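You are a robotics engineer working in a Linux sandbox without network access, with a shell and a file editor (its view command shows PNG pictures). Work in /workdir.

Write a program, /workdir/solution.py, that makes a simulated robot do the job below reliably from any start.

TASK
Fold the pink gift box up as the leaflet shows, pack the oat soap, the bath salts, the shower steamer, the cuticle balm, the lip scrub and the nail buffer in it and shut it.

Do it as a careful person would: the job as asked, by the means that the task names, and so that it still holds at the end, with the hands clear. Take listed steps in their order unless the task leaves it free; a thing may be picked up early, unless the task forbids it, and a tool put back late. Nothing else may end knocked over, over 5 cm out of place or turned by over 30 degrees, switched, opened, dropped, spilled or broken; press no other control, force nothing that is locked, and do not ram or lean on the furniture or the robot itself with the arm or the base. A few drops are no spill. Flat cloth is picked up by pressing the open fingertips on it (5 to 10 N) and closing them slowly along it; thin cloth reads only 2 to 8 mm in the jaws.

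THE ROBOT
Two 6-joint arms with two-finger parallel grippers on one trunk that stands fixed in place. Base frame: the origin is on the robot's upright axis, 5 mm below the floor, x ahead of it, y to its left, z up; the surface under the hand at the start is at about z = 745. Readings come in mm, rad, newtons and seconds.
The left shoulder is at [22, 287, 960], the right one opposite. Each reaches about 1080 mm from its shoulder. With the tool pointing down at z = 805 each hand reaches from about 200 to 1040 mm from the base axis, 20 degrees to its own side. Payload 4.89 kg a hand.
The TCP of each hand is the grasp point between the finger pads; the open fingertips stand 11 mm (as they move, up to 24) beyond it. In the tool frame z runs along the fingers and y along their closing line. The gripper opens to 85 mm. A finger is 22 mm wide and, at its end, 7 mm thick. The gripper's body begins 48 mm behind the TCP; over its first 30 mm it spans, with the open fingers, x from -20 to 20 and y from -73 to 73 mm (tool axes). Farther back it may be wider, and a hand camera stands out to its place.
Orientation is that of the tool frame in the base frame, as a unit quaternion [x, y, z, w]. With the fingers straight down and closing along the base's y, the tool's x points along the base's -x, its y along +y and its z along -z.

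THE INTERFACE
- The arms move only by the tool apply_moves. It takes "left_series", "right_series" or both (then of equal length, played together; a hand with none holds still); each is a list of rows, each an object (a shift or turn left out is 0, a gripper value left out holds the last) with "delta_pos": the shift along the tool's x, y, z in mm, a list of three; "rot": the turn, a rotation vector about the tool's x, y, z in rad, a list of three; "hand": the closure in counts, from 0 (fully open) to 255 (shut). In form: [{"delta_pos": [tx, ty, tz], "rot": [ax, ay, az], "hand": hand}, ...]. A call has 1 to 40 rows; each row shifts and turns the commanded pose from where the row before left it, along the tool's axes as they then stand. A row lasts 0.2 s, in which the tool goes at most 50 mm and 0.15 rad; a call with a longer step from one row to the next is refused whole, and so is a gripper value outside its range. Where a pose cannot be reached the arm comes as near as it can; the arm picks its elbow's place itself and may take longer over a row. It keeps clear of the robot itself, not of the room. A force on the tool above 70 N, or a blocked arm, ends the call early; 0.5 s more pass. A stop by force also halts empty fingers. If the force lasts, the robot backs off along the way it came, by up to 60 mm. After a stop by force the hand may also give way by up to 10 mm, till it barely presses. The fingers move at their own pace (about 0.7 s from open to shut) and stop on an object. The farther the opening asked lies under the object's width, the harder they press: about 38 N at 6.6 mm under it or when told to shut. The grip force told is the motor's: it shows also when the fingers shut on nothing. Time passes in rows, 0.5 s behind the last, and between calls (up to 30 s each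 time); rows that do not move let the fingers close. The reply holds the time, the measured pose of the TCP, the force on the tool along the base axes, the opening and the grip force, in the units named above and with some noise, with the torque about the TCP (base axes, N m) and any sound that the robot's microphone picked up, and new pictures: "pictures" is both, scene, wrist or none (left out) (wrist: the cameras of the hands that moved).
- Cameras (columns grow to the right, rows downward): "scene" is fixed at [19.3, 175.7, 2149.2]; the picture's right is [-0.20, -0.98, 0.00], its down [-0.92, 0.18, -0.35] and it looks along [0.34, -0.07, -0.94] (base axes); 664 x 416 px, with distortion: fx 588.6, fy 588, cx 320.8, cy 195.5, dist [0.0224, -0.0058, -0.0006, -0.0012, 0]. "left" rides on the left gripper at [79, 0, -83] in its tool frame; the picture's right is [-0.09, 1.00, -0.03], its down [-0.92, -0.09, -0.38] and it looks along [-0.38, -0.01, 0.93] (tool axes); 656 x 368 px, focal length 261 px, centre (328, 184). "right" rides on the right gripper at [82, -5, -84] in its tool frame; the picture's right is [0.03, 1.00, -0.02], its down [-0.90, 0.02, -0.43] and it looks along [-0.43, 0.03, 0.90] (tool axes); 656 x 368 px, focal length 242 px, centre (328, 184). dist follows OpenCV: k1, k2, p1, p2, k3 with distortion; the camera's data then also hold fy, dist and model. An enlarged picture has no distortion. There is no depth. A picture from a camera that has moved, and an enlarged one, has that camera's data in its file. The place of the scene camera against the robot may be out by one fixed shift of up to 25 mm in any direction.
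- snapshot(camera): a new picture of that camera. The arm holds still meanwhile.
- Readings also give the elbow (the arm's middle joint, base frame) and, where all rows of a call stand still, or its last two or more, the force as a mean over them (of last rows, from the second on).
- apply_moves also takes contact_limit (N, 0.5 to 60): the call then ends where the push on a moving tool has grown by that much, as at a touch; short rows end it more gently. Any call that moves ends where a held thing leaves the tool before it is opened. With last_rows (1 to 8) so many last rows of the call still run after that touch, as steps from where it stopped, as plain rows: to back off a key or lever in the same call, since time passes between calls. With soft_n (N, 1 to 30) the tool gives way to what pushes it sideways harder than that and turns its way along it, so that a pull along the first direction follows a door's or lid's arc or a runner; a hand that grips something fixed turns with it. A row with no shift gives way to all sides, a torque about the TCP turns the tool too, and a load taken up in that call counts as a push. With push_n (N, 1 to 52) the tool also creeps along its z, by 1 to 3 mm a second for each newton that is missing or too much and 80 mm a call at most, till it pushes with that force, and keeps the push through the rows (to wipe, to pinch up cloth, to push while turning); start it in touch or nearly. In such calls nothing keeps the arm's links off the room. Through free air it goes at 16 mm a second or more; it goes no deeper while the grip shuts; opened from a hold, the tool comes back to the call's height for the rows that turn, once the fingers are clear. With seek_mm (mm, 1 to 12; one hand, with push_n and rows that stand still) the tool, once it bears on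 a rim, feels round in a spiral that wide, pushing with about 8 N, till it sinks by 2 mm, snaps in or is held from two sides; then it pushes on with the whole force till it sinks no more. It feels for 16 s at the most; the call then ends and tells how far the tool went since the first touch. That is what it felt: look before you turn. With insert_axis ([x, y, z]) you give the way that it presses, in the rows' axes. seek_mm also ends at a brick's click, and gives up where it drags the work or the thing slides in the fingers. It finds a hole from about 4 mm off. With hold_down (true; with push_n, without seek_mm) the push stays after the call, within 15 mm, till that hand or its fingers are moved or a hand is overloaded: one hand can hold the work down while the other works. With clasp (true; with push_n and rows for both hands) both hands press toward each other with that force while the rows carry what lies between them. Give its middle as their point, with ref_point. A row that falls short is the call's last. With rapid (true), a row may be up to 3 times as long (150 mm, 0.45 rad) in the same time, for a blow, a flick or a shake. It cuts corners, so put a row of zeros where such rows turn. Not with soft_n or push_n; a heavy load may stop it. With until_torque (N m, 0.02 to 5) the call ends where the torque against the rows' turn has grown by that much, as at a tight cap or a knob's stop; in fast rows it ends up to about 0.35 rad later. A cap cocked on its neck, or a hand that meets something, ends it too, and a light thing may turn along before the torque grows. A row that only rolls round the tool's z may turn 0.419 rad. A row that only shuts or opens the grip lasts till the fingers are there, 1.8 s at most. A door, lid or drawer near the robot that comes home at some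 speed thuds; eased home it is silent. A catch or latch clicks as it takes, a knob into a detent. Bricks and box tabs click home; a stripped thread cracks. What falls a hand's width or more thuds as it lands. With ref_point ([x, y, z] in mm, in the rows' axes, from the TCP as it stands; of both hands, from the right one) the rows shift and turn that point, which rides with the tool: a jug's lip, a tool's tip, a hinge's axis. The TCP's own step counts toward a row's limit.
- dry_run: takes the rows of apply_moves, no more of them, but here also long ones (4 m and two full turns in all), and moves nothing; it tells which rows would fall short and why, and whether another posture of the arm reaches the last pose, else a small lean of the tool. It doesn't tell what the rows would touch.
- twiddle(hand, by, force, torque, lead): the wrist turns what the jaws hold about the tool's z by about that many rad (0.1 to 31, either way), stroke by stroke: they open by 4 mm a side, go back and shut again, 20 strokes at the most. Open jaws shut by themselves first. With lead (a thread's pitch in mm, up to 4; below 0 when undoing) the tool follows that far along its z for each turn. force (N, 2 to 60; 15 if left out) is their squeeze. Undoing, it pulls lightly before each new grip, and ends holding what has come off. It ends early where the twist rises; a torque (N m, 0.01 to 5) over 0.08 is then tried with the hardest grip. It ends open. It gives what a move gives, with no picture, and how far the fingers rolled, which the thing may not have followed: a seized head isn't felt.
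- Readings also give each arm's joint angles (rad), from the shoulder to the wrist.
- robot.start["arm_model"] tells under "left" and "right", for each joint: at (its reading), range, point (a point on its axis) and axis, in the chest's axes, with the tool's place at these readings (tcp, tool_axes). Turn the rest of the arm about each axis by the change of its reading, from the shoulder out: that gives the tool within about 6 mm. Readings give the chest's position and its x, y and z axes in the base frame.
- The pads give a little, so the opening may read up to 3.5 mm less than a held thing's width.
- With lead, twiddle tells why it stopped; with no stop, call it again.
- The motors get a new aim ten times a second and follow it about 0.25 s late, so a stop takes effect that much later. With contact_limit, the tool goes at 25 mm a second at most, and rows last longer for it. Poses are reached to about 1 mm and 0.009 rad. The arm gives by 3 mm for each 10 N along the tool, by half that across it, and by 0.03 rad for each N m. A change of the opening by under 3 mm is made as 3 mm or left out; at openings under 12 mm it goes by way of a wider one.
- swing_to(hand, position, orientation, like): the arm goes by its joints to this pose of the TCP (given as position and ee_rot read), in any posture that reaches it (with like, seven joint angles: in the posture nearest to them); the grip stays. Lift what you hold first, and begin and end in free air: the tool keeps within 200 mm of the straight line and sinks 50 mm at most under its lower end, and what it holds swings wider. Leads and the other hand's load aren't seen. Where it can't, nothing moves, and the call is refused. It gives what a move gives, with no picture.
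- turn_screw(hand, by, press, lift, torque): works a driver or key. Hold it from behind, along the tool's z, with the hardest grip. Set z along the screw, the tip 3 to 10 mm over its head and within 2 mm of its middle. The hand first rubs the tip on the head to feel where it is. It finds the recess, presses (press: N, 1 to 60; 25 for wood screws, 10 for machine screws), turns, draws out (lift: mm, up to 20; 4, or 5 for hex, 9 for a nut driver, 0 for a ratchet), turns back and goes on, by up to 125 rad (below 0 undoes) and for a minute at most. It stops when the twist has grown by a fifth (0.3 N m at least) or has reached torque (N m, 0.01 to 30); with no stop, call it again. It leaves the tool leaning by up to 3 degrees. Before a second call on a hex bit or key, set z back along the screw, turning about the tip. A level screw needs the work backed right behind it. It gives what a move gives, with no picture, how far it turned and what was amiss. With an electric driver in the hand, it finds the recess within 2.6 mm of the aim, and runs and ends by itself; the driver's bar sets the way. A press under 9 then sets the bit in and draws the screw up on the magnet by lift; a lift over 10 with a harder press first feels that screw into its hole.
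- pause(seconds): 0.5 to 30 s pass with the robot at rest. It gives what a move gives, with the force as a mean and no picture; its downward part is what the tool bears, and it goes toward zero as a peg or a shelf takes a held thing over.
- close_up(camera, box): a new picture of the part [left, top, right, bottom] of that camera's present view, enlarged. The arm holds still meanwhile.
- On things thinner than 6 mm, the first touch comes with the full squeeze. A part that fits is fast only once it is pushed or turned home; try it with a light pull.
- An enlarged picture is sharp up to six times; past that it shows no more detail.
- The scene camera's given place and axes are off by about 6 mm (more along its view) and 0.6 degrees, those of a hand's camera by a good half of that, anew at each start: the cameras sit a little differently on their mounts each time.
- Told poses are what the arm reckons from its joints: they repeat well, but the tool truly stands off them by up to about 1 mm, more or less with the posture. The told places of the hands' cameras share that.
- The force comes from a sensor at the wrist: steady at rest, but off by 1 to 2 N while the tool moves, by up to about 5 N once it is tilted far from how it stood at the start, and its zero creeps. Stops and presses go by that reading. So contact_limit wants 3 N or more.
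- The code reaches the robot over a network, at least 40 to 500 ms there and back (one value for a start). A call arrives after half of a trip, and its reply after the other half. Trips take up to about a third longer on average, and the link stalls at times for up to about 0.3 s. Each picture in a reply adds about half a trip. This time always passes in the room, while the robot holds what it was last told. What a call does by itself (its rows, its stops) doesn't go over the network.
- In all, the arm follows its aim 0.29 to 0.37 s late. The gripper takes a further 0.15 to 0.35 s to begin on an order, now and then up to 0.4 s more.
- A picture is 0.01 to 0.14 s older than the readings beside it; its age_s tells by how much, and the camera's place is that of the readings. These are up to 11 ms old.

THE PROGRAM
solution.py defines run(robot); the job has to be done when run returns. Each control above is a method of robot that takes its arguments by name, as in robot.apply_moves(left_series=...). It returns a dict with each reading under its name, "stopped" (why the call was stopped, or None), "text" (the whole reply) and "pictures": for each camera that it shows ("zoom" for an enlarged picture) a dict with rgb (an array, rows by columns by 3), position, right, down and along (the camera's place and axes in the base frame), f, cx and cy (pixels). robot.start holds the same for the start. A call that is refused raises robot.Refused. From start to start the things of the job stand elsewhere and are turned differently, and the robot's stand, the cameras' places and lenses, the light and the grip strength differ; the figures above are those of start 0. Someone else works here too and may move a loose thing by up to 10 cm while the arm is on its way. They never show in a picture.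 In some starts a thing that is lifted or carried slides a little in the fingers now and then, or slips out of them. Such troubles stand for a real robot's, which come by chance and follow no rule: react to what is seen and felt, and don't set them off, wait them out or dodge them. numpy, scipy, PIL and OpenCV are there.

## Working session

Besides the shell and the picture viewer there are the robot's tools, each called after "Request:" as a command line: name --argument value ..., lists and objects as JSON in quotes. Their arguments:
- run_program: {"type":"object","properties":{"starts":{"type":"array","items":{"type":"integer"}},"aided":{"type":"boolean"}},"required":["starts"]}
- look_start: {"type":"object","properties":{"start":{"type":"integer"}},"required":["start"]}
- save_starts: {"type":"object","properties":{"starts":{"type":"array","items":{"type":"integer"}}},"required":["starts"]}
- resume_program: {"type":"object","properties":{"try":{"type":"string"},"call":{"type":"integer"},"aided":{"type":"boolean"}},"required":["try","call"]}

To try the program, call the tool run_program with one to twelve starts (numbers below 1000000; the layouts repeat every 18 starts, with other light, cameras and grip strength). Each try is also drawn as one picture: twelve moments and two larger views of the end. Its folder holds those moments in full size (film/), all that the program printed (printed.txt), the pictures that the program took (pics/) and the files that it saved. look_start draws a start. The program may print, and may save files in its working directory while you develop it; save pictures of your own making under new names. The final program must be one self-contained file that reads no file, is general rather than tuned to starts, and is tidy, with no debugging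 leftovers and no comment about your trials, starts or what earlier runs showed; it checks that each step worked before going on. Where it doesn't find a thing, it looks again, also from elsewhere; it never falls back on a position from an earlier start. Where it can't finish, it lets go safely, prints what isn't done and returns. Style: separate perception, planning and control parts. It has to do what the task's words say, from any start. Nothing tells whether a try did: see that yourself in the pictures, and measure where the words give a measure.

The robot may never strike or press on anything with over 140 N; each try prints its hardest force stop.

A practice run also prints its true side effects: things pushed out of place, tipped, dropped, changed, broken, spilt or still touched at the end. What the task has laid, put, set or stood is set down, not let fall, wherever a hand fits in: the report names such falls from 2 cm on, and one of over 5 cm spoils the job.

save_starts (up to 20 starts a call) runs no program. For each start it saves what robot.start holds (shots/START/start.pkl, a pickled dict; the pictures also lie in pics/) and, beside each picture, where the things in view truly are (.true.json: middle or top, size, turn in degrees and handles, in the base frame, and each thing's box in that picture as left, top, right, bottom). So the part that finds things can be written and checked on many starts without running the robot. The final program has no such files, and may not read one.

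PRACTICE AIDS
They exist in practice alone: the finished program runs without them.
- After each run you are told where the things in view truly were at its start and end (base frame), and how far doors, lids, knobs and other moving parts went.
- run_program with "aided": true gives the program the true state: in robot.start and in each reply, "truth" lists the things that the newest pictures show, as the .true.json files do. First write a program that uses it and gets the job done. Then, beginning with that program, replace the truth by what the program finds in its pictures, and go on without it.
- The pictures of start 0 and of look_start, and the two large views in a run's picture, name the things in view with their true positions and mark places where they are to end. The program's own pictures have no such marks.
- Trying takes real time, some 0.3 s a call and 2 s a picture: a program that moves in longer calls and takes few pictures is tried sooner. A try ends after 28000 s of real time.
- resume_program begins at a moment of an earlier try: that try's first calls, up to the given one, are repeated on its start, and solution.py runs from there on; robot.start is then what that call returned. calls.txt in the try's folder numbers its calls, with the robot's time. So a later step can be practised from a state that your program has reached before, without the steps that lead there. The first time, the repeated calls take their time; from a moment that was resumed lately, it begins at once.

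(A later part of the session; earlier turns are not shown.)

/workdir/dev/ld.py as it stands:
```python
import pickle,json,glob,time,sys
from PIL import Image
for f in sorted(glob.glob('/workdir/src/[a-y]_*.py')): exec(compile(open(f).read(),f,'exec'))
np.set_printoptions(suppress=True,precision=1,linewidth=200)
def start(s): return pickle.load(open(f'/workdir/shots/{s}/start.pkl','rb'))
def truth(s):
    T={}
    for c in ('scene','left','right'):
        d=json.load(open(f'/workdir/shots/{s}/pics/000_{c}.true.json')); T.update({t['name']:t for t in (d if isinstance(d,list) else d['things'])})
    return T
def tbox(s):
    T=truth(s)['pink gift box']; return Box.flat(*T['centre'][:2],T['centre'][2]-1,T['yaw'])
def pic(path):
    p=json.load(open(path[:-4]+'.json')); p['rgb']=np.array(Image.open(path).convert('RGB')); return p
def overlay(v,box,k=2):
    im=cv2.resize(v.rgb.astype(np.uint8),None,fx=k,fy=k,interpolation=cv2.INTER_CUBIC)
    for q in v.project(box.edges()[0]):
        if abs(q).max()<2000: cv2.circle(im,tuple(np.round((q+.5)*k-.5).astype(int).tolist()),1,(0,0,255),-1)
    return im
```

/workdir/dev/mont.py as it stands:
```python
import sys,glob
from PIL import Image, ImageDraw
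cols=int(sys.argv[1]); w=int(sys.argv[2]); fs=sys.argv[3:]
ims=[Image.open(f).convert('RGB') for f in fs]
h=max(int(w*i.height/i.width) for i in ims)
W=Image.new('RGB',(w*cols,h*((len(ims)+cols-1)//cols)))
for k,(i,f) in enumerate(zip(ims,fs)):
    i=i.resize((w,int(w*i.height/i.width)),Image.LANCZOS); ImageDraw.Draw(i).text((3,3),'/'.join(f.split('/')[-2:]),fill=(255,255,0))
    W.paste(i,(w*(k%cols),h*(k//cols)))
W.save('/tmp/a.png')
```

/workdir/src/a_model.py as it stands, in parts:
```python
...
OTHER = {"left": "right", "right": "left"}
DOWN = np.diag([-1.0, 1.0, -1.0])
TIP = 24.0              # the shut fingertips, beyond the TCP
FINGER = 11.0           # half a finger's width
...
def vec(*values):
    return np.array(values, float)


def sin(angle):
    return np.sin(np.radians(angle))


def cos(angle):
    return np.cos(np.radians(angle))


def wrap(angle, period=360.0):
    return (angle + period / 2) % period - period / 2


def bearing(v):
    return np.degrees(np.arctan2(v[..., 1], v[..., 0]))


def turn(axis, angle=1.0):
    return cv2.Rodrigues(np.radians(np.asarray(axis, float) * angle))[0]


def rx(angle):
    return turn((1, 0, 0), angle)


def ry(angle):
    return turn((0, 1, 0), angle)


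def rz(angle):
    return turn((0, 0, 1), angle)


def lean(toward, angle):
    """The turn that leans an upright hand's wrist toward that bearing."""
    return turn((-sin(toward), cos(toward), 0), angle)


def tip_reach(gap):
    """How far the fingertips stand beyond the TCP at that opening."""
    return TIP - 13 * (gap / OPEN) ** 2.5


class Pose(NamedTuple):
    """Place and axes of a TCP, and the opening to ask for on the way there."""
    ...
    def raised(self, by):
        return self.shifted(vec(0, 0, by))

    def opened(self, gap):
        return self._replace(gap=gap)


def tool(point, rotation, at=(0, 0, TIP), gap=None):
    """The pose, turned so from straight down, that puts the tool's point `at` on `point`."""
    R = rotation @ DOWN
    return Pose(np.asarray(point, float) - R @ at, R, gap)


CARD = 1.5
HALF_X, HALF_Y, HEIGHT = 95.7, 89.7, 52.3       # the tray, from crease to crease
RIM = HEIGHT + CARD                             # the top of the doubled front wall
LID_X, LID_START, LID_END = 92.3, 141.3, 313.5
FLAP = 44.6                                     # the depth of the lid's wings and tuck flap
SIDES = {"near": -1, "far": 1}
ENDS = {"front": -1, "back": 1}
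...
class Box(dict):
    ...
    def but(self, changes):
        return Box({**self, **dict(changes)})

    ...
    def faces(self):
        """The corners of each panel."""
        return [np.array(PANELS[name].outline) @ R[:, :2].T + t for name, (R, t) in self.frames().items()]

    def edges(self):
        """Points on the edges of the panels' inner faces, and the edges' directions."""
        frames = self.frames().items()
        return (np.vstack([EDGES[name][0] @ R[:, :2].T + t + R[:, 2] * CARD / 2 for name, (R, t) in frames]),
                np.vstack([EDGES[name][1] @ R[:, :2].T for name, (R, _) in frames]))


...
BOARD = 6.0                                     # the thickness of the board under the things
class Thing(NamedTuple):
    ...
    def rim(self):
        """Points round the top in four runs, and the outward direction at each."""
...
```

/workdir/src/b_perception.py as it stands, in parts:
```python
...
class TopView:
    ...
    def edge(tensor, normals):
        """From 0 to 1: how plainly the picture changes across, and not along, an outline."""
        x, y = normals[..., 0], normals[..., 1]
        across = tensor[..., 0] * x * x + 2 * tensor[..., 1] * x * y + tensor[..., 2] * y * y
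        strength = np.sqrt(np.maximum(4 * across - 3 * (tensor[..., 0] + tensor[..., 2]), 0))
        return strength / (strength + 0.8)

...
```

View /workdir/start0/pics/000_scene.png

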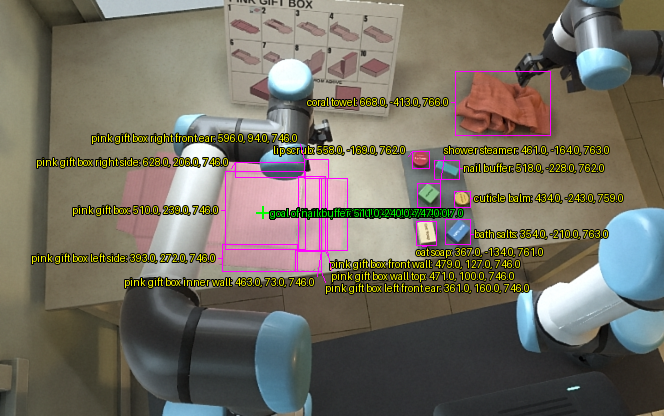

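View /workdir/runs/044_start9/film.png

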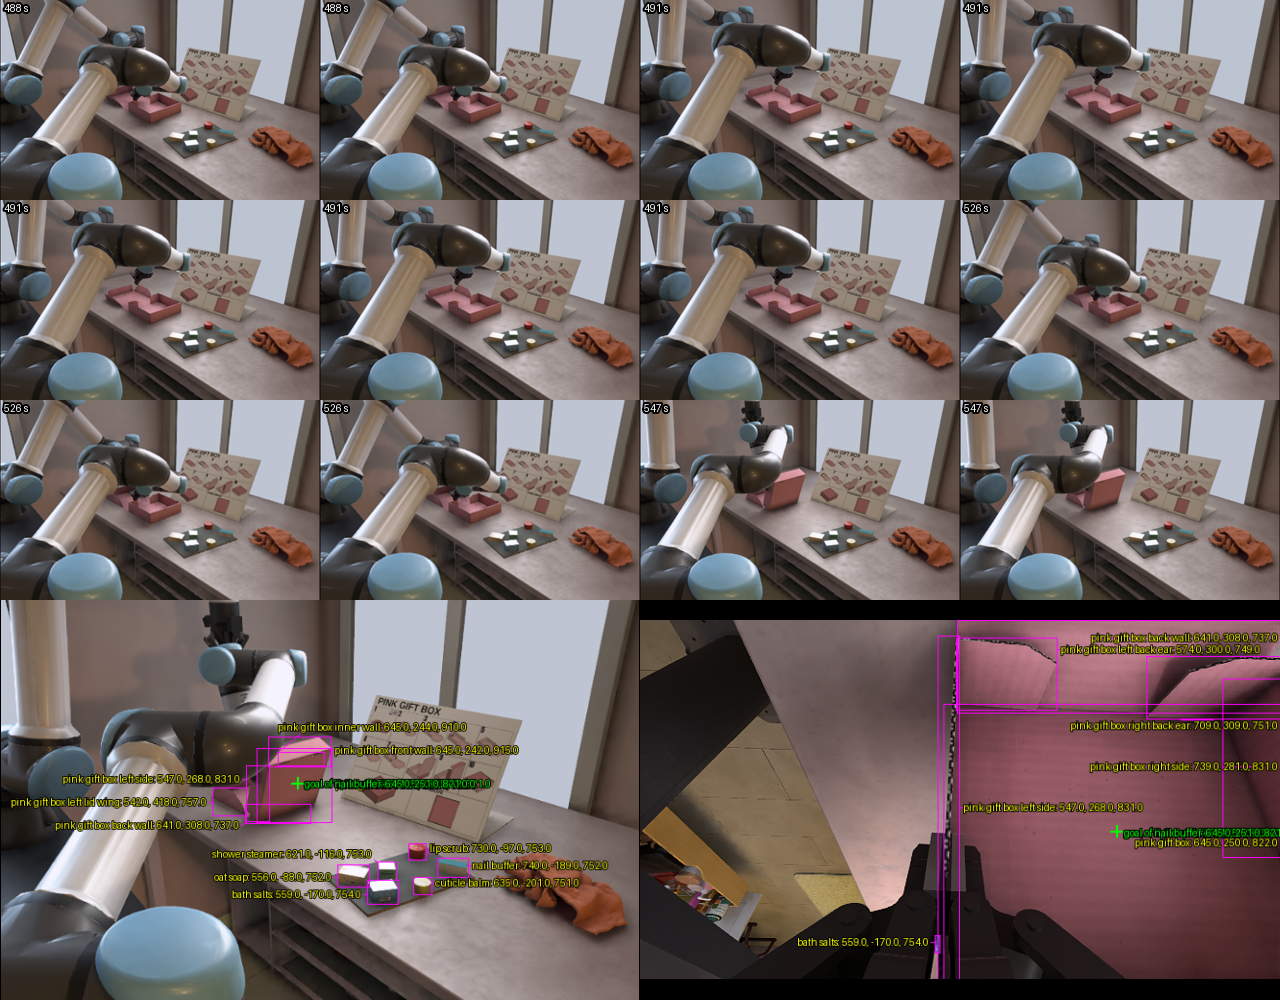

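```bash
cd /workdir && for r in 033_start6 036_start9 036_start4 037_start9 038_start9; do echo "=== $r"; grep -E '^\S+ (\[|left side|right side|off L)' runs/$r/printed.txt | cut -c1-260 | head -12; done; tail -5 runs/044_start9/calls.txt | cut -c1-300; grep -h -i "short\|reach" runs/*/printed.txt | cut -c1-250 | sort | uniq | head; grep -h "^STOP" runs/*/printed.txt | cut -c1-140 | sed 's/[0-9]\+/N/g' | sort | uniq -c
```

```text
=== 033_start6
25 [9.9 0.1 2.2] [ 6.1  0.1 -4.7]>3 [ 8.4 -1.7 -4.4]>9 [ 6.  -0.8 -4.5]>14 [ 8.  -3.2 -3.9]>24 [ 9.1 -3.1 -1.5]>39 [-0.9  0.7 -4.1]>19
32 off L[3.2,-47.6,2.3] F[-2.3,1.2,43.4] R[-108.7,-118.3,84.3] F[0.0,0.0,0.1] fw=19 rs=81 lfe=82 rfe=81 ls=81 box=[474.0,95.0,738.0],0.0,0
36 [11.  -1.1  1.7] [ 7.3  2.2 -1.7]>21 [ 6.6  2.9 -2.6]>27 [ 5.4  2.1 -3. ]>34 [ 6.5  2.4 -4.4]>45 [ 8.3  1.6 -6.1]>59 [ 8.1 -1.  -3.7]>76
43 off L[3.8,-48.0,2.3] F[0.9,-1.0,42.6] R[-106.3,-118.1,85.4] F[-0.4,-0.1,-0.1] fw=34 rs=81 lfe=84 rfe=81 ls=81 box=[475.0,95.0,738.0],0.0,0
=== 036_start9
11 left side FAIL  p2:9,2@-0.1>0 6,-2@2.7>3 8,-0@10.4>11 -1,-1@23.1>0 [ 1.5 -0.1]
19 left side OK  p1:12,4@0.2>0 11,-0@2.1>2 9,-0@10.6>12 9,1@22.4>26 [3.9 0.2]
33 right side OK  p1:12,0@0.7>1 10,0@3.1>4 8,-0@11.6>13 10,2@23.4>27 [1.3 0.7]
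64 [ 8.3 -1.4  1.7] [ 6.9 -1.8 -0.5]>4 [ 5.4 -1.8 -1. ]>9 [ 0.1 -0.4  0.2]>0
68 off L[-1.4,-48.6,2.6] F[-5.4,2.6,30.7] R[-107.1,-178.5,33.6] F[0.6,1.4,0.6] ls=86 lfe=81 rfe=82 rs=84 box=[646.0,191.0,736.0],4.0,0
72 [9.3 0.8 1.7] [ 8.4 -1.7 -1.3]>3 [ 7.7 -1.  -1. ]>10 [ 6.4 -1.2 -0.8]>16 [ 9.6 -4.4  0.7]>27 [ 7.1 -4.3  2.4]>44 [ 9.6 -3.3  4.5]>62
79 off L[-2.3,-48.5,2.5] F[-3.4,2.4,29.8] R[-109.1,-118.7,85.6] F[0.2,1.1,1.4] ls=86 lfe=86 fw=26 rfe=86 rs=84 box=[646.0,192.0,736.0],5.0,0
=== 036_start4
11 left side FAIL  p2:9,1@-0.2>-0 7,-1@2.2>3 8,-1@10.5>12 -0,-0@22.5>0 [ 1.9 -0.2]
20 left side OK  p2:10,2@-0.2>0 10,-0@2.5>3 8,-1@10.9>12 11,2@22.7>26 [ 4.  -0.2]
34 right side OK  p1:10,2@-0.1>0 10,-1@2.8>3 9,-1@11.1>12 9,1@22.6>26 [ 0.1 -0.1]
64 [ 8.5 -1.4  1.3] [ 8.1 -2.3 -0.9]>4 [ 8.8 -1.5 -0.9]>10 [-0.1 -0.3  0. ]>0
68 off L[-1.6,-48.7,2.1] F[-3.4,1.6,35.0] R[-108.7,-178.2,33.5] F[0.2,-0.7,0.6] rfe=82 rs=86 lfe=81 ls=87 box=[465.0,163.0,739.0],18.0,0
74 [ 8.5 -0.8  1.5] [ 7.3 -0.2 -0.8]>4 [ 7.3 -0.5 -1.6]>11 [ 9.2 -1.5 -1.3]>18 [ 7.9 -2.8 -0.4]>31 [ 9.3 -3.1  1. ]>48 [ 7.3 -2.3  3.7]>67
81 off L[-1.0,-48.8,2.0] F[-1.3,0.9,34.6] R[-108.5,-117.7,85.7] F[-0.0,0.2,-0.3] rfe=87 fw=29 rs=86 lfe=87 ls=86 box=[465.0,163.0,739.0],18.0,0
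=== 037_start9
32 [8.  0.  1.9] [ 7.7 -0.3 -0.9]>4 [ 7.8 -1.2 -0.3]>9 [ 7.8 -2.4 -0.2]>15 [ 7.2 -2.5  0.4]>28 [ 8.  -3.8  3.2]>46 [10.7 -1.8  5.2]>64
39 off L[1.0,-50.1,2.5] F[-1.5,3.1,27.2] R[-106.1,-118.3,86.6] F[0.7,-0.2,1.0] lfe=92 fw=27 ls=93 rs=93 rfe=92 box=[647.0,192.0,736.0],4.0,0
=== 038_start9
11 [10.1 -2.5  2.1] [ 8.6 -2.2 -0.7]>4 [ 6.5 -2.3 -1.4]>10 [ 1.4 -1.  -0.5]>0
15 off L[1.6,-50.2,2.3] F[-4.5,2.5,30.0] R[-107.8,-178.6,34.4] F[0.4,0.2,1.0] ls=93 rs=93 lfe=92 rfe=92 box=[646.0,192.0,736.0],4.0,0
20 [10.2 -0.4  1.3] [ 8.2 -1.6 -1.6]>4 [ 6.6 -0.4 -2. ]>10 [ 7.1 -1.6 -1.2]>15 [ 8.7 -3.2  0.1]>27 [ 8.3 -3.8  3.2]>43 [ 8.3 -2.9  3.1]>62 [10.1 -1.3  4.8]>82
28 off L[1.1,-50.6,2.5] F[-1.7,2.0,29.6] R[-109.2,-87.8,87.8] F[0.1,-0.4,1.1] ls=93 rs=93 lfe=92 rfe=92 fw=37 box=[647.0,192.0,736.0],4.0,0
214 539.5 s apply_moves
215 540.9 s apply_moves
216 543.1 s apply_moves
217 545.1 s apply_moves
218 546.7 s apply_moves
    if np.linalg.norm(s.meas(h)[0]-s.cmd[h][0])>22: print(s.last['text'][:400]); raise RuntimeError('short')
RuntimeError: short
      1 STOP N stopped in row N (left hand): the arm was blocked (forearm on something outside); the com
      2 STOP N stopped in row N (left hand): the arm was blocked (forearm on something outside); the comm
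      1 STOP N stopped in row N (left hand): the arm was blocked; the commanded pose is now the measured 
      2 STOP N stopped in row N (left hand): the force on the tool passed its limit at N N (the reading
      7 STOP N stopped in row N (left hand): the force on the tool passed its limit at N N (the readings
      4 STOP N stopped in row N (left hand): the force on the tool passed its limit at N N (the readings are from after the stop); the commanded p
      3 STOP N stopped in row N (right hand): the force on the tool passed its limit at N N (the readin
      1 STOP N stopped in row N (right hand): the force on the tool passed its limit at N N (the reading
      1 STOP N stopped in row N (right hand): the force on the tool passed its limit at N N (the readings are from after the stop); the commanded 
      1 STOP N stopped in row N (right hand): the held thing left the tool; the commanded pose is now th
      6 STOP N stopped in row N (right hand): the held thing left the tool; the commanded pose is now the
      1 STOP N stopped in row N (right hand): the held thing left the tool; the commanded pose is now the measured one
```

```bash
cd /workdir && cat > /tmp/t.py <<'E'
exec(open('dev/ld.py').read())
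for s in (0,7,13,1013):
    S=start(s); print(list(S.keys()) if s==0 else '', S['chest position'], [np.round(j['point']).tolist() for j in S['arm_model']['left']['joints']] if 'joints' in S['arm_model']['left'] else S['arm_model']['left'].keys())
print(start(0)['arm_model']['right'])
for s in list(range(18))+[18,19,25,31,43,49,1013,50007]:
    T=truth(s); print(s,[ (np.round(T[k]['size']).astype(int).tolist()) if k in T else None for k in KINDS], np.round(start(s)['left_position']), np.round(start(s)['right_position']))
print(T['oat soap'])
E
python3 /tmp/t.py; python3 dev/mont.py 4 480 shots/{2,4,7,11,12,13,14,17}/pics/000_scene.png
```

```text
['stopped', 'text', 'time', 'left_position', 'left_ee_rot', 'left_ft_force', 'left_wrist_torque', 'left_finger_gap', 'left_grasp_force', 'left_joint angles', 'left_elbow', 'right_position', 'right_ee_rot', 'right_ft_force', 'right_wrist_torque', 'right_finger_gap', 'right_grasp_force', 'right_joint angles', 'right_elbow', 'chest position', 'chest axes', 'pictures', 'arm_model'] [0.0, 0.2, 960.0] dict_keys(['at', 'range', 'point', 'axis', 'slides', 'tcp', 'tool_axes'])
 [0.0, 0.0, 959.9] dict_keys(['at', 'range', 'point', 'axis', 'slides', 'tcp', 'tool_axes'])
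 [0.1, 0.0, 960.0] dict_keys(['at', 'range', 'point', 'axis', 'slides', 'tcp', 'tool_axes'])
 [0.1, -0.1, 960.2] dict_keys(['at', 'range', 'point', 'axis', 'slides', 'tcp', 'tool_axes'])
{'at': [-0.22846, 0.05882, 0.0, 1.78058, 1.83993, 1.57045, -0.22899], 'range': [[-2.96706, 2.96706], [-1.65806, 1.95477], [0.0, 0.0], [0.03491, 2.86234], [-1.15192, 4.76475], [-2.96706, 2.96706], [-3.05433, 3.05433]], 'point': [[60.0, -420.0, 0.0], [91.2, -285.6, 0.0], [91.2, -285.6, 0.0], [85.9, -418.8, 424.3], [454.0, -504.4, 320.3], [482.8, -380.7, 320.3], [580.3, -403.3, 220.3]], 'axis': [[0.0, 0.0, 1.0], [0.2264, 0.974, 0.0], [0.0, 0.0, 0.0], [0.2264, 0.974, 0.0], [-0.2264, -0.974, 0.0], [-0.974, 0.2264, -0.0006], [0.0007, 0.0001, -1.0]], 'slides': [False, False, False, False, False, False, False], 'tcp': [580.4, -403.3, 78.3], 'tool_axes': [[-1.0, -0.0006, -0.0007], [-0.0006, 1.0, 0.0001], [0.0007, 0.0001, -1.0]]}
0 [[37, 52, 21], [34, 48, 24], [38, 38, 26], [37, 37, 18], [41, 41, 22], [22, 56, 23]] [542. 141. 990.] [ 580. -403. 1038.]
1 [[36, 51, 20], [38, 53, 26], [35, 35, 22], [41, 41, 20], [38, 38, 21], [25, 62, 21]] [604. 231. 973.] [ 617. -278. 1009.]
2 [[37, 52, 21], [35, 48, 24], [35, 35, 25], [36, 36, 18], [39, 39, 21], [22, 55, 21]] [ 534.  170. 1076.] [ 589. -332. 1035.]
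3 [[39, 56, 22], [38, 53, 26], [38, 38, 23], [38, 38, 18], [38, 38, 24], [24, 60, 20]] [570. 187. 985.] [ 536. -270. 1079.]
4 [[37, 53, 23], [37, 52, 27], [38, 38, 25], [38, 38, 18], [41, 41, 21], [23, 57, 22]] [ 551.  100. 1000.] [ 581. -350. 1012.]
5 [[40, 56, 22], [35, 48, 25], [38, 38, 24], [36, 36, 19], [41, 41, 21], [23, 57, 22]] [ 544.  132. 1033.] [ 646. -371. 1068.]
6 [[41, 58, 21], [34, 47, 25], [35, 35, 23], [39, 39, 18], [39, 39, 24], [25, 62, 22]] [ 557.   68. 1028.] [ 572. -528. 1001.]
7 [[36, 51, 23], [33, 47, 26], [35, 35, 24], [37, 37, 20], [41, 41, 21], [23, 57, 21]] [ 559.   42. 1053.] [ 653. -282.  964.]
8 [[37, 53, 22], [34, 48, 24], [38, 38, 24], [36, 36, 20], [41, 41, 22], [23, 57, 23]] [ 533.  175. 1051.] [ 584. -237. 1071.]
9 [[39, 55, 21], [36, 50, 26], [34, 34, 23], [35, 35, 20], [39, 39, 23], [24, 59, 21]] [ 518.  213. 1002.] [ 625. -236.  981.]
10 [[38, 54, 24], [39, 54, 27], [35, 35, 25], [36, 36, 20], [42, 42, 22], [24, 60, 22]] [ 590.  207. 1049.] [ 548. -261. 1047.]
11 [[37, 53, 22], [35, 49, 25], [36, 36, 24], [41, 41, 18], [41, 41, 21], [23, 57, 23]] [ 688.  370. 1065.] [553. -91. 990.]
12 [[39, 56, 22], [35, 48, 23], [38, 38, 23], [37, 37, 19], [38, 38, 22], [25, 62, 21]] [530. 183. 981.] [ 654. -281. 1027.]
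13 [[38, 54, 23], [39, 54, 26], [34, 34, 25], [39, 39, 18], [43, 43, 20], [25, 61, 21]] [697. 294. 994.] [ 565. -206.  994.]
14 [[38, 54, 23], [33, 46, 25], [35, 35, 23], [37, 37, 19], [39, 39, 21], [25, 64, 22]] [ 527.  190. 1023.] [ 493. -268. 1072.]
15 [None, [34, 48, 26], [37, 37, 24], [36, 36, 20], [42, 42, 23], [22, 56, 21]] [660. 195. 999.] [ 572. -361. 1043.]
16 [[40, 57, 21], [34, 47, 24], [38, 38, 24], [40, 40, 19], [37, 37, 23], [26, 65, 22]] [ 540.  151. 1000.] [ 663. -312. 1066.]
17 [[39, 55, 21], [35, 48, 25], [34, 34, 26], [35, 35, 18], [40, 40, 21], [22, 56, 21]] [ 546.  127. 1036.] [ 690. -359. 1070.]
18 [[37, 52, 21], [34, 48, 24], [38, 38, 26], [37, 37, 18], [41, 41, 22], [22, 56, 23]] [ 602.  112. 1005.] [ 631. -478. 1048.]
19 [[36, 51, 20], [38, 53, 26], [35, 35, 22], [41, 41, 20], [38, 38, 21], [25, 62, 21]] [ 615.  194. 1013.] [ 700. -293. 1008.]
25 [[36, 51, 23], [33, 47, 26], [35, 35, 24], [37, 37, 20], [41, 41, 21], [23, 57, 21]] [ 560.  -12. 1030.] [ 653. -282.  964.]
31 [[38, 54, 23], [39, 54, 26], [34, 34, 25], [39, 39, 18], [43, 43, 20], [25, 61, 21]] [ 712.  268. 1004.] [ 608. -303.  977.]
43 [[36, 51, 23], [33, 47, 26], [35, 35, 24], [37, 37, 20], [41, 41, 21], [23, 57, 21]] [ 560.   30. 1046.] [ 653. -282.  964.]
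49 [[38, 54, 23], [39, 54, 26], [34, 34, 25], [39, 39, 18], [43, 43, 20], [25, 61, 21]] [ 686.  341. 1019.] [ 715. -311. 1005.]
1013 [[40, 56, 22], [35, 48, 25], [38, 38, 24], [36, 36, 19], [41, 41, 21], [23, 57, 22]] [ 533.  173. 1056.] [ 578. -290.  980.]
50007 [[39, 56, 22], [38, 53, 26], [38, 38, 23], [38, 38, 18], [38, 38, 24], [24, 60, 20]] [ 523.  201. 1065.] [ 654. -359. 1076.]
{'name': 'oat soap', 'centre': [463.0, -218.0, 759.0], 'size': [39.0, 56.0, 22.0], 'yaw': 126.0, 'tilt': 0, 'foot_top_z': [748.0, 770.0]}
```

View /tmp/a.png

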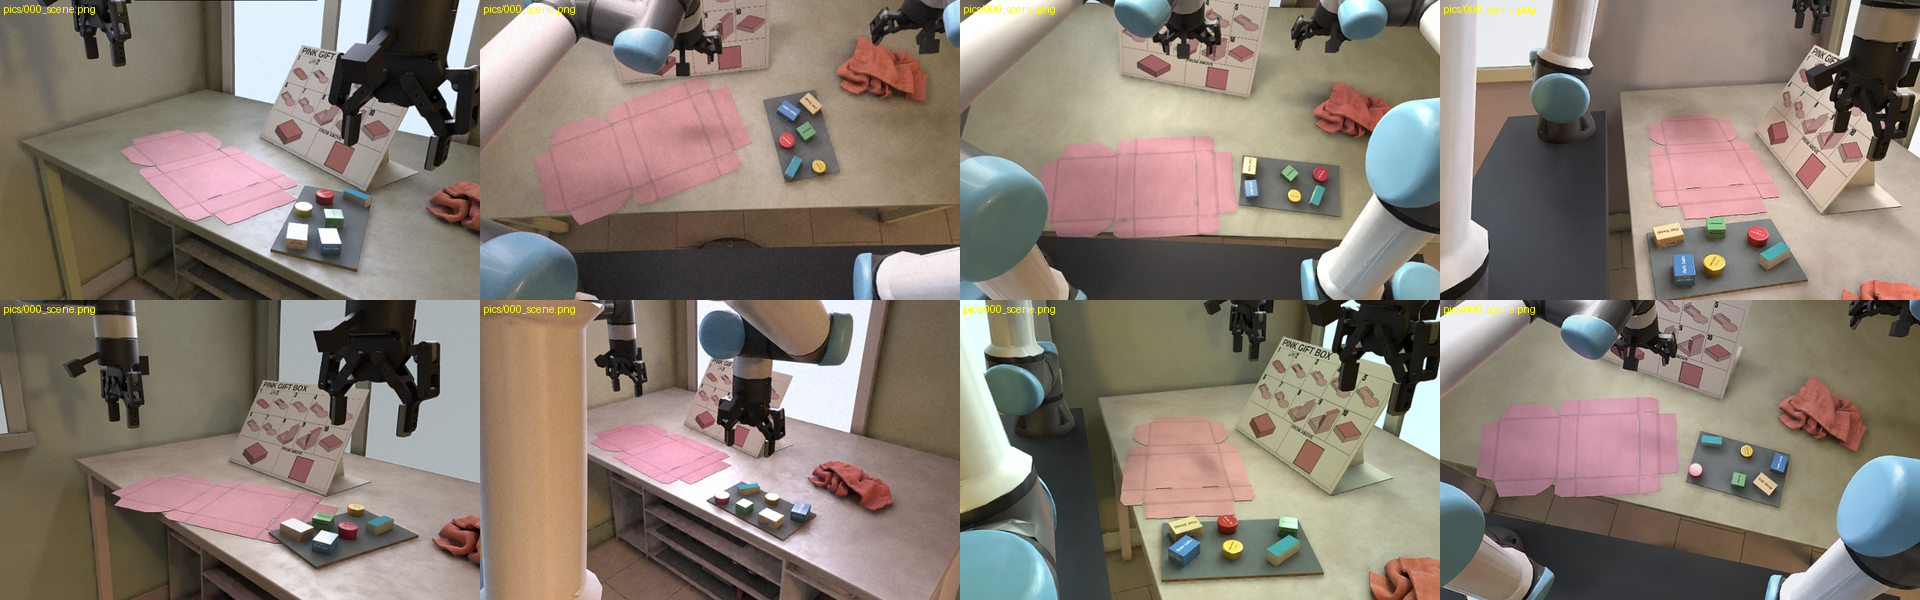

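```bash
cd /workdir && cat > src/c_motions.py <<'E'
# =============================================================== planning: motions
# Each motion is a set of tool poses in the box's frame; poses() lists the ones
# that decide about reach and room, beginning with the one it starts from.

class Flap(NamedTuple):
    """The side of the shut fingers lifts a flap by friction on its edge and lays it over."""
    hinge: np.ndarray
    outward: np.ndarray
    depth: float
    end: float
    force = 9.5
    stages = (0, 4, 14, 28)

    def at(self, out, z):
        rotation = rz(bearing(-self.outward)) @ ry(0.5)
        return tool(self.hinge + out * self.outward + (0, 0, z), rotation, (-FINGER, 0, TIP), 0)

    def on_edge(self, push, angle, z):
        return self.at((self.depth - push) * cos(angle), (self.depth - push) * sin(angle) + z)

    def folding(self):
        radius, half = self.depth - FINGER, CARD / 2
        under = [self.on_edge(-2, 0, 0.7), self.on_edge(3, 0, 1), self.on_edge(3, 0, 2)]
        up = [self.on_edge(3, a, -3 - 0.03 * a) for a in range(15, 56, 10)]
        over = [self.at(radius * cos(a) + half * sin(a), radius * sin(a) + half * (1 - cos(a)))
                for a in np.linspace(75, self.end, 6)]
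        return under + up + over

    def leaving(self):
        radius = self.depth - FINGER
        return [self.at(-radius / 2, radius), self.at(10, self.depth + 12)]

    def poses(self):
        return [self.on_edge(-6, 0, 70), self.on_edge(-10, 0, 0), self.folding()[-1], *self.leaving()]


class FrontLift(NamedTuple):
    """The side of the shut fingers lifts the front panels by friction on their side edge."""
    outward: np.ndarray
    end: float
    force = 8.5

    @property
    def stages(self):
        return [a for a in (0, 4, 12, 22, 36, 56, 76) if a < self.end] + [self.end]

    def on_edge(self, push, angle, z):
        sx = self.outward[0]
        point = (sx * (92 - push), -HALF_Y - 88 * cos(angle), 88 * sin(angle) + z)
        return tool(point, rz(-3.5 * sx) @ ry(-0.5 * sx), (sx * FINGER, 7, TIP), 0)

    def poses(self):
        return [self.on_edge(-6, 0, 75)] + [self.on_edge(-10, a, 0) for a in (0, self.end / 2, self.end)]


class Fork(NamedTuple):
    """The barely open fingers straddle an ear and turn it about its upright crease."""
    sx: int
    sy: int
    start: float

    def at(self, angle, gap):
        along = vec(-self.sx * sin(angle), self.sy * cos(angle), 0)
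        return tool(vec(self.sx * HALF_X, self.sy * 87, 25) + 50 * along, rz(bearing(-self.sx * along)), gap=gap)

    def turning(self, start, end):
        return [self.at(a, 5) for a in np.linspace(start, end, 2 + int(abs(end - start) / 18))]

    def poses(self):
        return [self.at(self.start, 50).raised(55), self.at(self.start, 50), *self.turning(self.start, OVERFOLD),
                self.at(90, 20).raised(55)]


class Pinch(NamedTuple):
    """The fingers take a standing side wall by its faces."""
    sx: int
    y: float
    tilt: float = 0.0
    tipping: float = 0.0

    def at(self, gap):
        return tool((self.sx * HALF_X, self.y, 18 + 0.14 * abs(self.tilt)), rx(self.tilt) @ rz(-90), gap=gap)

    def tipped(self):
        """The tray rolls back over the crease of the back wall, which slides in under it."""
        grip, crease = self.at(0), vec(0, HALF_Y, CARD / 2)
        return [Pose(crease + rx(-a) @ (grip.p - crease) + (0, -2 * HALF_Y * (1 - cos(a)), min(a / 10, CARD)),
                     rx(-a) @ grip.R, 0) for a in np.arange(0, self.tipping + 1, 8)]

    def poses(self):
        return [self.at(36).raised(65), *self.tipped()]


class Roll:
    """The fingers raise the front wall, press its top flat and pinch the inner wall in."""

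    @staticmethod
    def at(y, z, tilt, gap=0, finger=1):
        return tool((0, y - HALF_Y, z), rx(tilt), (0, finger * gap / 2, tip_reach(gap)), gap)

    def on_top(self, angle, press):
        out = CARD / 2 - press + 7 * sin(max(0, 35 - angle))
        return self.at(15 * sin(angle) - out * cos(angle), 52.5 + 15 * cos(angle) + out * sin(angle),
                       min(55, 90 - angle))

    def raising(self):
        arc = [self.at(-radius * cos(a), radius * sin(a), tilt)
               for a, radius, tilt in ((30, 87, 45), (45, 85, 55), (60, 78, 55), (75, 72, 55))]
        return [self.at(-115, 60, 45), self.at(-108, 28, 45), self.at(-85, 26, 45), *arc, self.on_top(0, 0)]

    def rolling(self):
        flat = [self.on_top(a, press) for a, press in ((20, 1), (35, 2), (55, 3), (72, 4), (90, 4))]
        down = [self.at(y, z, tilt, gap, -1) for y, z, tilt, gap in
                ((-5, 40, 10, 36), (-1.5, 30, 5, 32), (-1.5, 18, 0, 28), (-1.5, 9, 0, 26))]
        pinch = [self.at(-1.5, z, 0, gap, -1) for z, gap in ((11, 21), (13, 16), (15, 12), (16, 5), (13, 5))]
        return [flat] + [[pose] for pose in (self.at(32, 52.5, -3, 42), *down, *pinch)]

    def leaving(self, z):
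        return self.at(-8, z, 0, 20, -1)

    def latching(self):
        return self.at(6.5, RIM, 0)

    def poses(self):
        return [self.at(-115, 100, 45), *self.raising()[1::2], *[leg[-1] for leg in self.rolling()[:6]]]


class Shut:
    """One hand swings the lid over while the other's fingertip guides the tuck flap in."""

    @staticmethod
    def at(y, z, tilt=25):
        return tool((0, y, z), rx(-tilt) @ rz(-90), (-FINGER, 0, TIP), 0)

    @staticmethod
    def guide(tilt, press=0):
        return tool((0, -HALF_Y - CARD / 2 + press * tilt / 120, RIM - press), rx(tilt) @ rz(90), (1, 0, TIP), 0)

    def raising(self):
        arc = [self.at(HALF_Y + 205 * cos(a), 205 * sin(a)) for a in (12, 25, 40, 60, 80, 90)]
        return [self.at(350, 12), self.at(300, 12), *arc]

    def on_lid(self, angle):
        return self.at(HALF_Y - 125 * sin(angle) + cos(angle), HEIGHT + 125 * cos(angle) + sin(angle),
                       min(38, 25 + angle / 4))

    def poses(self):
        return [self.at(350, 140), *self.raising()[::2], self.on_lid(30), self.on_lid(58)]


ROWS = {-27: ("oat soap", "bath salts", "cuticle balm"), 31: ("nail buffer", "shower steamer", "lip scrub")}
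ROW_END = 80.0          # beyond this the lid's wings come down
GRIP_HEIGHT = 7.0       # of the fingertips, over a thing's foot


class Carry(NamedTuple):
    """The hand, leaning about its closing line, sets things down in the tray."""
    tilt: float

    def at(self, foot, yaw, gap):
        return tool(foot + vec(0, 0, GRIP_HEIGHT), rz(yaw) @ ry(-self.tilt), (0, 0, tip_reach(gap)), gap)

    def poses(self):
        return [self.at(vec(x, y, 0), 0, 45) for x in (-60, 60) for y in ROWS]

E
cat > src/d_planning.py <<'E'
# ======================================================== planning: reach and room

SHOULDERS = {"left": vec(60, 420, 960), "right": vec(60, -420, 960)}
UPPER_ARM, FOREARM, WRIST_ASIDE, WRIST_AHEAD, HAND_LENGTH = 425.0, 392.0, 134.0, 100.0, 242.0
LIMB = 50.0             # an arm's radius
CAMERA = (80, 0, -83)
AMPLE = 20.0            # more room than this is no better

# A hand in its own frame: fingers, knuckles, links, body, camera, bracket, plug and wrist.
BLOCKS = np.array([[(-11, -16, -21), (11, 16, 24)], [(-20, -40, -45), (20, 40, -21)],
                   [(-20, -66, -78), (20, 66, -45)], [(-40, -40, -170), (40, 40, -70)],
                   [(70, -18, -117), (105, 18, -83)], [(30, -8, -135), (80, 8, -105)],
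                   [(-56, -25, -120), (-30, 25, -80)], [(-50, -50, -310), (50, 50, -170)]], float)


def _block_points(step):
    points = []
    for low, high in BLOCKS:
        grid = np.array(list(itertools.product(*[np.linspace(a, b, 2 + int((b - a) / step))
                                                 for a, b in zip(low, high)])))
        points.append(grid[((grid == low) | (grid == high)).sum(axis=1) >= 2])
    return np.vstack(points)


HAND_EDGES, HAND_CORNERS = _block_points(18), _block_points(np.inf)


def stack(poses):
    return np.array([pose.p for pose in poses]), np.array([pose.R for pose in poses])


class Arm:
    """An arm's shape, and its slack to the limits of its joints, at many poses at once."""

    def __init__(self, hand, p, R):
        self.p, self.R = p, R
        side, up = np.sign(SHOULDERS[hand][1]), vec(0, 0, 1)
        wrist = p - HAND_LENGTH * R[..., 2] - SHOULDERS[hand]
        radius = np.maximum(np.linalg.norm(wrist[..., :2], axis=-1), WRIST_ASIDE)
        heading = bearing(wrist) + side * np.degrees(np.arcsin(WRIST_ASIDE / radius))
        ahead = np.stack([cos(heading), sin(heading), 0 * heading], axis=-1)
        outboard = side * np.cross(up, ahead)
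        link = side * np.cross(R[..., 2], outboard)
        link /= np.linalg.norm(link, axis=-1, keepdims=True)
        bend = wrist - WRIST_AHEAD * link
        end = bend + WRIST_ASIDE * outboard
        span = np.linalg.norm(end, axis=-1, keepdims=True)
        rise = np.arcsin(end[..., 2:] / span) + np.arccos(
            np.clip((UPPER_ARM ** 2 + span ** 2 - FOREARM ** 2) / (2 * UPPER_ARM * span), -1, 1))
        elbow = UPPER_ARM * (ahead * np.cos(rise) + up * np.sin(rise))
        roll = np.degrees(np.arccos(np.clip(-np.sum(link * R[..., 0], axis=-1), -1, 1)))
        self.yaw = heading + wrap(bearing(-R[..., 0]) - heading)
        self.slack = np.minimum(np.minimum(span[..., 0] - 150, 812 - span[..., 0]), 2 * (171 - roll))
        self.balls = SHOULDERS[hand] + np.stack(
            [wrist, bend, (bend + end) / 2, end + 30 * outboard]
            + [end + (elbow - end) * share for share in np.linspace(0, 1, 6)]
            + [elbow * share - WRIST_ASIDE * outboard for share in (0, 0.3, 0.6, 1)], axis=-2)

    def points(self, local):
        return self.p[..., None, :] + local @ np.swapaxes(self.R, -1, -2)

    def distance(self, points, gap=0):
        """From the hand, opened so far, to the nearest of the points."""
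        q = (points - self.p[..., None, :]) @ self.R
        half = np.diff(BLOCKS, axis=1)[:, 0] / 2
        half[:3, 1] += gap * vec(0.5, 0.3, 0.08)
        outside = np.maximum(abs(q[..., None, :] - BLOCKS.mean(axis=1)) - half, 0)
        return np.sqrt(np.einsum("...i,...i", outside, outside).min(axis=(-1, -2)))

    def clearance(self, other):
        """The least distance between this arm, at any of its poses, and the other at its one."""
        limbs = np.linalg.norm(self.balls[..., None, :] - other.balls, axis=-1).min() - 2 * LIMB
        return min(limbs, *(min(a.distance(b.points(HAND_EDGES)).min(), a.distance(b.balls[..., 1:, :]).min() - LIMB)
                            for a, b in ((self, other), (other, self))))


class Room(NamedTuple):
    """The bounds of the work: the table's level, near edge and left end, the leaflet and the things."""
    level: float
    near: float
    far: float
    left: float
    things: np.ndarray = np.empty((0, 3))

    @classmethod
    def around(cls, box):
        _, (far, left, _) = box.bounds()
        return cls(box["z"], box["x"] - 120, far, left)

    def margin(self, arm):
        """How far the arm keeps from its own limits, the wall, the leaflet, its stand and the table."""
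        def free(points, radius):
            x, y, height = points[..., 0], points[..., 1], points[..., 2] - self.level
            wall = self.left + 230 - y
            leaflet = np.maximum(self.far + 25 + 0.3 * height - x, height - 300)
            stand = np.maximum(x - 160, height - 70)
            return np.minimum(wall, np.minimum(leaflet, stand)).min(axis=-1) - radius

        table = arm.balls[..., 2].min(axis=-1) - self.level - LIMB - 20
        return np.min([arm.slack, table, free(arm.balls, LIMB), free(arm.points(HAND_CORNERS), 0)], axis=0)

    def spacing(self, box):
        """How far the box keeps from the table's edges, the leaflet and the things' board."""
        _, (far, left, _) = box.bounds()
        spine = box.point([(0, -HALF_Y, 0), (0, LID_END, 0)])[:, 0].min()
        board = [a + (b - a) * share for a, b in itertools.combinations_with_replacement(self.things, 2)
                 for share in (0, 0.33, 0.67)]
        low, high = box.but({"x": 0, "y": 0, "yaw": 0}).bounds()
        local = box.local(np.reshape(board, (-1, 3)))
        apart = np.linalg.norm((local - np.clip(local, low, high))[:, :2], axis=1).min(initial=np.inf)
        return vec(self.far - far, self.left - left, spine - self.near - 50, apart - 80)

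    def rest(self, hand):
        return Pose(vec(400, SHOULDERS[hand][1], self.level + 360), DOWN)


def viewpoint(room, hand, target, height, yaw=0):
    """A pose in which the hand's camera looks at the target, from as nearly above as the arm can."""
    slants = [(0, 0), *itertools.product(range(0, 360, 45), (8, 16, 24, 32))]
    poses = [tool(target + lean(*slant)[:, 2] * height, lean(*slant) @ rz(yaw) @ ry(12), CAMERA) for slant in slants]
    margins = np.minimum(room.margin(Arm(hand, *stack(poses))), AMPLE)
    return poses[np.argmax(margins - [0.5 * angle for _, angle in slants])]


def waypoints(starts, paths, step, swing):
    """The paths of one or both hands, cut into common rows of at most that step and swing."""
    tracks = {hand: [starts[hand]] for hand in paths}
    for goals in zip(*paths.values()):
        legs = [(track, track[-1], goal, Rotation.from_matrix(track[-1].R.T @ goal.R).as_rotvec(degrees=True))
                for track, goal in zip(tracks.values(), goals)]
        count = 1 + int(max(max(np.linalg.norm(goal.p - start.p) / step, np.linalg.norm(by) / swing)
                            for _, start, goal, by in legs))
        for track, start, goal, by in legs:
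            track += [Pose(start.p + (goal.p - start.p) * share, start.R @ turn(by, share), goal.gap)
                      for share in np.arange(1, count + 1) / count]
    return {hand: track[1:] for hand, track in tracks.items()}


def route(hand, start, goal, level, other):
    """A way up, across over that level and down, and how far it keeps from the other arm's pose."""
    def lifted(pose, z):
        return pose.raised(max(0, z - Arm(hand, pose.p, pose.R).points(HAND_CORNERS)[:, 2].min())).opened(None)

    upright = rz(Arm(hand, *stack([start, goal])).yaw.mean()) @ DOWN
    obstacle, best = Arm(OTHER[hand], other.p, other.R), (None, -np.inf)
    for extra, aside in itertools.product((0, 120, 240), (0, 120)):
        first, last = lifted(start, level + extra), lifted(goal, level + extra)
        first = first.raised(np.clip(last.p[2] - first.p[2], 0, 100))
        middle = Pose((first.p + last.p) / 2 + (0, aside * np.sign(SHOULDERS[hand][1]), 0), upright)
        path = [first, middle, last.opened(goal.gap), goal]
        if not aside and np.trace(first.R.T @ last.R) > 0:
            del path[1]
        arm = Arm(hand, *stack(waypoints({hand: start}, {hand: path}, 30, 12)[hand]))
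        best = max(best, (path, min(arm.clearance(obstacle), arm.slack.min() + AMPLE)), key=lambda option: option[1])
        if best[1] >= AMPLE / 2:
            break
    return best


# ====================================================== planning: hands and places

class Way(NamedTuple):
    """A motion by one hand, which may be rolled half a turn, and what speaks against it."""
    hand: str
    motion: object
    flipped: bool = False
    cost: float = 0.0

    def pose(self, local):
        return local._replace(R=local.R @ rz(180)) if self.flipped else local

    def poses(self):
        return [self.pose(pose) for pose in self.motion.poses()]


class Hold(NamedTuple):
    """A pose in which the other hand presses on the box meanwhile."""
    pose: Pose
    cost: float = 0.0


class Task(NamedTuple):
    """The ways to do a step, the holds for it, and the folds that the box passes through."""
    ways: list
    holds: list = []
    passes: list = []


def either_roll(hand, motion, cost=0):
    ways = [Way(hand, motion, flipped) for flipped in (False, True)]
    return [way._replace(cost=cost + np.mean([abs(bearing(-pose.R[:, 0])) for pose in way.poses()]) / 45)
            for way in ways]


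def presses(ys):
    """Holds with the shut fingertips on the card, leaning any way with the camera aside or above."""
    holds = []
    for x, y, toward, tilt, camera in itertools.product((0, -35, 35), ys, range(0, 360, 45), (20, 35), (0, 90, -90)):
        rotation = lean(toward, tilt) @ rz(toward + camera)
        corner = -np.sign(np.round((rotation @ DOWN)[2, :2], 2)) * (FINGER, 7)
        holds.append(Hold(tool((x, y, CARD), rotation, (*corner, TIP), 0),
                          abs(x) / 20 + abs(y - ys[0]) / 60 + abs(wrap(toward + camera)) / 60))
    return holds


FLOOR_HOLDS, LID_HOLDS = presses((0, -35, 35, -65, 65)), presses((172, 205, 255, 290))


def folding(name, end, **others):
    return [{name: angle, **others} for angle in np.linspace(60, end, 5)]


def wall_task(side):
    outward = vec(SIDES[side], 0, 0)
    ways = [way for hand, y, cost in (("left", 45, 0), ("right", -45, 3))
            for way in either_roll(hand, Flap(outward * HALF_X + (0, y, 0), outward, HEIGHT, OVERFOLD), cost)]
    return Task(ways, FLOOR_HOLDS, folding(f"{side} wall", OVERFOLD))


def ear_task(side, end, start=-13):
    nearer = "right" if end == "front" else "left"
    fork = Fork(SIDES[side], ENDS[end], start)
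    return Task(either_roll(nearer, fork) + either_roll(OTHER[nearer], fork, 8), FLOOR_HOLDS,
                folding(f"{side} {end} ear", OVERFOLD))


def front_task(start=0):
    return Task([way for sx in (-1, 1) for way in either_roll("right", FrontLift(vec(sx, 0, 0), 96 - start), 3 + 3 * sx)],
                FLOOR_HOLDS, [{}])


def pinch_task(sides, ys):
    return Task([way for hand in HANDS for side in sides for y in ys for way in either_roll(hand, Pinch(SIDES[side], y))])


def roll_task():
    return Task(either_roll("right", Roll()), FLOOR_HOLDS, [{"front wall": 90, "wall top": 90}])


def tip_task():
    return Task([Way(hand, Pinch(sx, -20, 50, 88), cost=2 + 2 * sx + 4 * (hand == "left"))
                 for hand in HANDS for sx in (-1, 1)])


LID_FLAT = {"back wall": 0, "floor": 18}        # pressing the lid down rocks the tray up


def wing_task(side):
    outward = vec(SIDES[side], 0, 0)
    ways = [way for hand, y, cost in (("left", 272, 0), ("right", 220, 8))
            for way in either_roll(hand, Flap(outward * LID_X + (0, y, 0), outward, FLAP, OVERFOLD), cost)]
    return Task(ways, LID_HOLDS, folding(f"{side} wing", OVERFOLD, **LID_FLAT))


def tuck_task(end=136):
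    return Task(either_roll("left", Flap(vec(0, LID_END, 0), vec(0, 1, 0), FLAP, end)), LID_HOLDS,
                folding("tuck flap", end, **LID_FLAT))


def pack_task():
    return Task([way for tilt in (0, 12, 24) for way in either_roll("right", Carry(tilt), tilt / 4)])


def shut_task():
    return Task([Way("left", Shut())], [Hold(Shut.guide(20))])


def comfort(room, hand, poses, boxes):
    """The arm's margin in each of these poses (columns) for each place of the box (rows)."""
    p, R = stack(poses)
    arm = Arm(hand, np.array([box.point(p) for box in boxes]), np.array([box.axes @ R for box in boxes]))
    return np.minimum(room.margin(arm), AMPLE)


class Plan(NamedTuple):
    way: Way
    hold: Optional[Pose]
    margin: float


def plan_task(room, box, task):
    """The way, and the hold for it, that leave the most room at the least cost."""
    margins = [comfort(room, way.hand, way.poses(), [box]).min() for way in task.ways]
    if not task.holds:
        return max((Plan(way, None, margin) for way, margin in zip(task.ways, margins)),
                   key=lambda plan: plan.margin - plan.way.cost)
    holding = {hand: comfort(room, OTHER[hand], [hold.pose for hold in task.holds], [box])[0] for hand in HANDS}
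    options = [(min(margin, holding[way.hand][i]), way, hold)
               for way, margin in zip(task.ways, margins) for i, hold in enumerate(task.holds)]
    card = np.vstack([box.but(change).edges()[0] for change in task.passes] + [box.origin + 1e4])
    card = card[card[:, 2] > box["z"] + 8]
    best, best_score = None, -np.inf
    for margin, way, hold in sorted(options, key=lambda option: option[1].cost + option[2].cost - option[0]):
        cost = way.cost + hold.cost
        if margin - cost <= best_score:
            break
        holder = Arm(OTHER[way.hand], *box.pose(hold.pose)[:2])
        margin = min(margin, 2 * holder.distance(card))
        if margin - cost > best_score:
            margin = min(margin, Arm(way.hand, *stack([box.pose(pose) for pose in way.poses()])).clearance(holder))
        if margin - cost > best_score:
            best, best_score = Plan(way, hold.pose, margin), margin - cost
    return best


def plan_place(room, box, tasks):
    """Where to slide the box so that the arms reach best, above all for the first of the tasks."""
    allowed = np.minimum(room.spacing(box), 0) - 1
    shifts = itertools.product(range(-140, 201, 20), range(-160, 121, 40), range(-24, 25, 8))
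    places = [box.but({"x": box["x"] + x, "y": box["y"] + y, "yaw": box["yaw"] + by}) for x, y, by in shifts]
    places = [place for place in places if (room.spacing(place) >= allowed).all()]
    scores = -vec(*[np.linalg.norm(place.origin - box.origin) / 40 + abs(place["yaw"] - box["yaw"]) / 12
                    for place in places])
    scores[scores < 0] -= 3
    for task in tasks:
        holds = [hold.pose for hold in task.holds[::23]]
        holding = {hand: comfort(room, OTHER[hand], holds, places).max(axis=1) if holds else AMPLE for hand in HANDS}
        best = np.max([np.minimum(comfort(room, way.hand, way.poses(), places).min(axis=1), holding[way.hand])
                       - way.cost for way in task.ways], axis=0)
        scores += best * (1.5 if task is tasks[0] else 0.5)
    return places[np.argmax(scores)]


class Transfer(NamedTuple):
    """The poses in which a thing is picked up and set down."""
    pick: Pose
    put: Pose
    score: float


def plan_transfer(room, box, thing, others, slot):
    """The grip across a thing that clears its neighbours and reaches the slot in the tray."""
    kind, gap = thing.kind, thing.kind.width * thing.scale + 16
    period = 15 if kind.round else 90 if kind.width == kind.length else 180
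    foot = vec(*thing.top[:2], room.level + BOARD)
    neighbours = np.vstack([other.rim()[0] for other in others] + [foot + 1e4])
    walls = box.edges()[0]
    walls = walls[walls[:, 2] > box["z"] + 20]
    options = []
    for way in pack_task().ways:
        put = box.pose(way.pose(way.motion.at(slot, 0, gap - 8)))
        putting = Arm("right", put.p, put.R)
        margin = min(room.margin(putting), AMPLE) + min(putting.distance(walls), 5) - way.cost
        picks = [way.pose(way.motion.at(foot, thing.yaw + by, gap)) for by in range(0, 360, period)]
        picking = Arm("right", *stack(picks))
        scores = (np.minimum(room.margin(picking), AMPLE) + 2 * np.minimum(picking.distance(neighbours, gap - 20), 14)
                  - abs(picking.yaw - putting.yaw) / 45)
        options.append(Transfer(picks[np.argmax(scores)], put, scores.max() + margin))
    return max(options, key=lambda transfer: transfer.score)

E
python3 - <<'E'
import re
p='/workdir/src/a_model.py'; s=open(p).read()
s=s.replace('''SIDES = {"near"''','''OVERFOLD = 157.0                                # a crease folded so far, and held, springs back to square
SIDES = {"near"''')
s=s.replace('''    def edges(self):
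        """Points on the edges''','''    def bounds(self):
        corners = np.vstack(self.faces())
        return corners.min(axis=0), corners.max(axis=0)

    def edges(self):
        """Points on the edges''')
open(p,'w').write(s)
E
grep -l contact_limit runs/*/solution.py | head -3; grep -h -i "contact\|touch" runs/00*/printed.txt | cut -c1-300 | head -5
```

```text
runs/003_start3/solution.py
runs/004_start3/solution.py
runs/005_start3/solution.py
```

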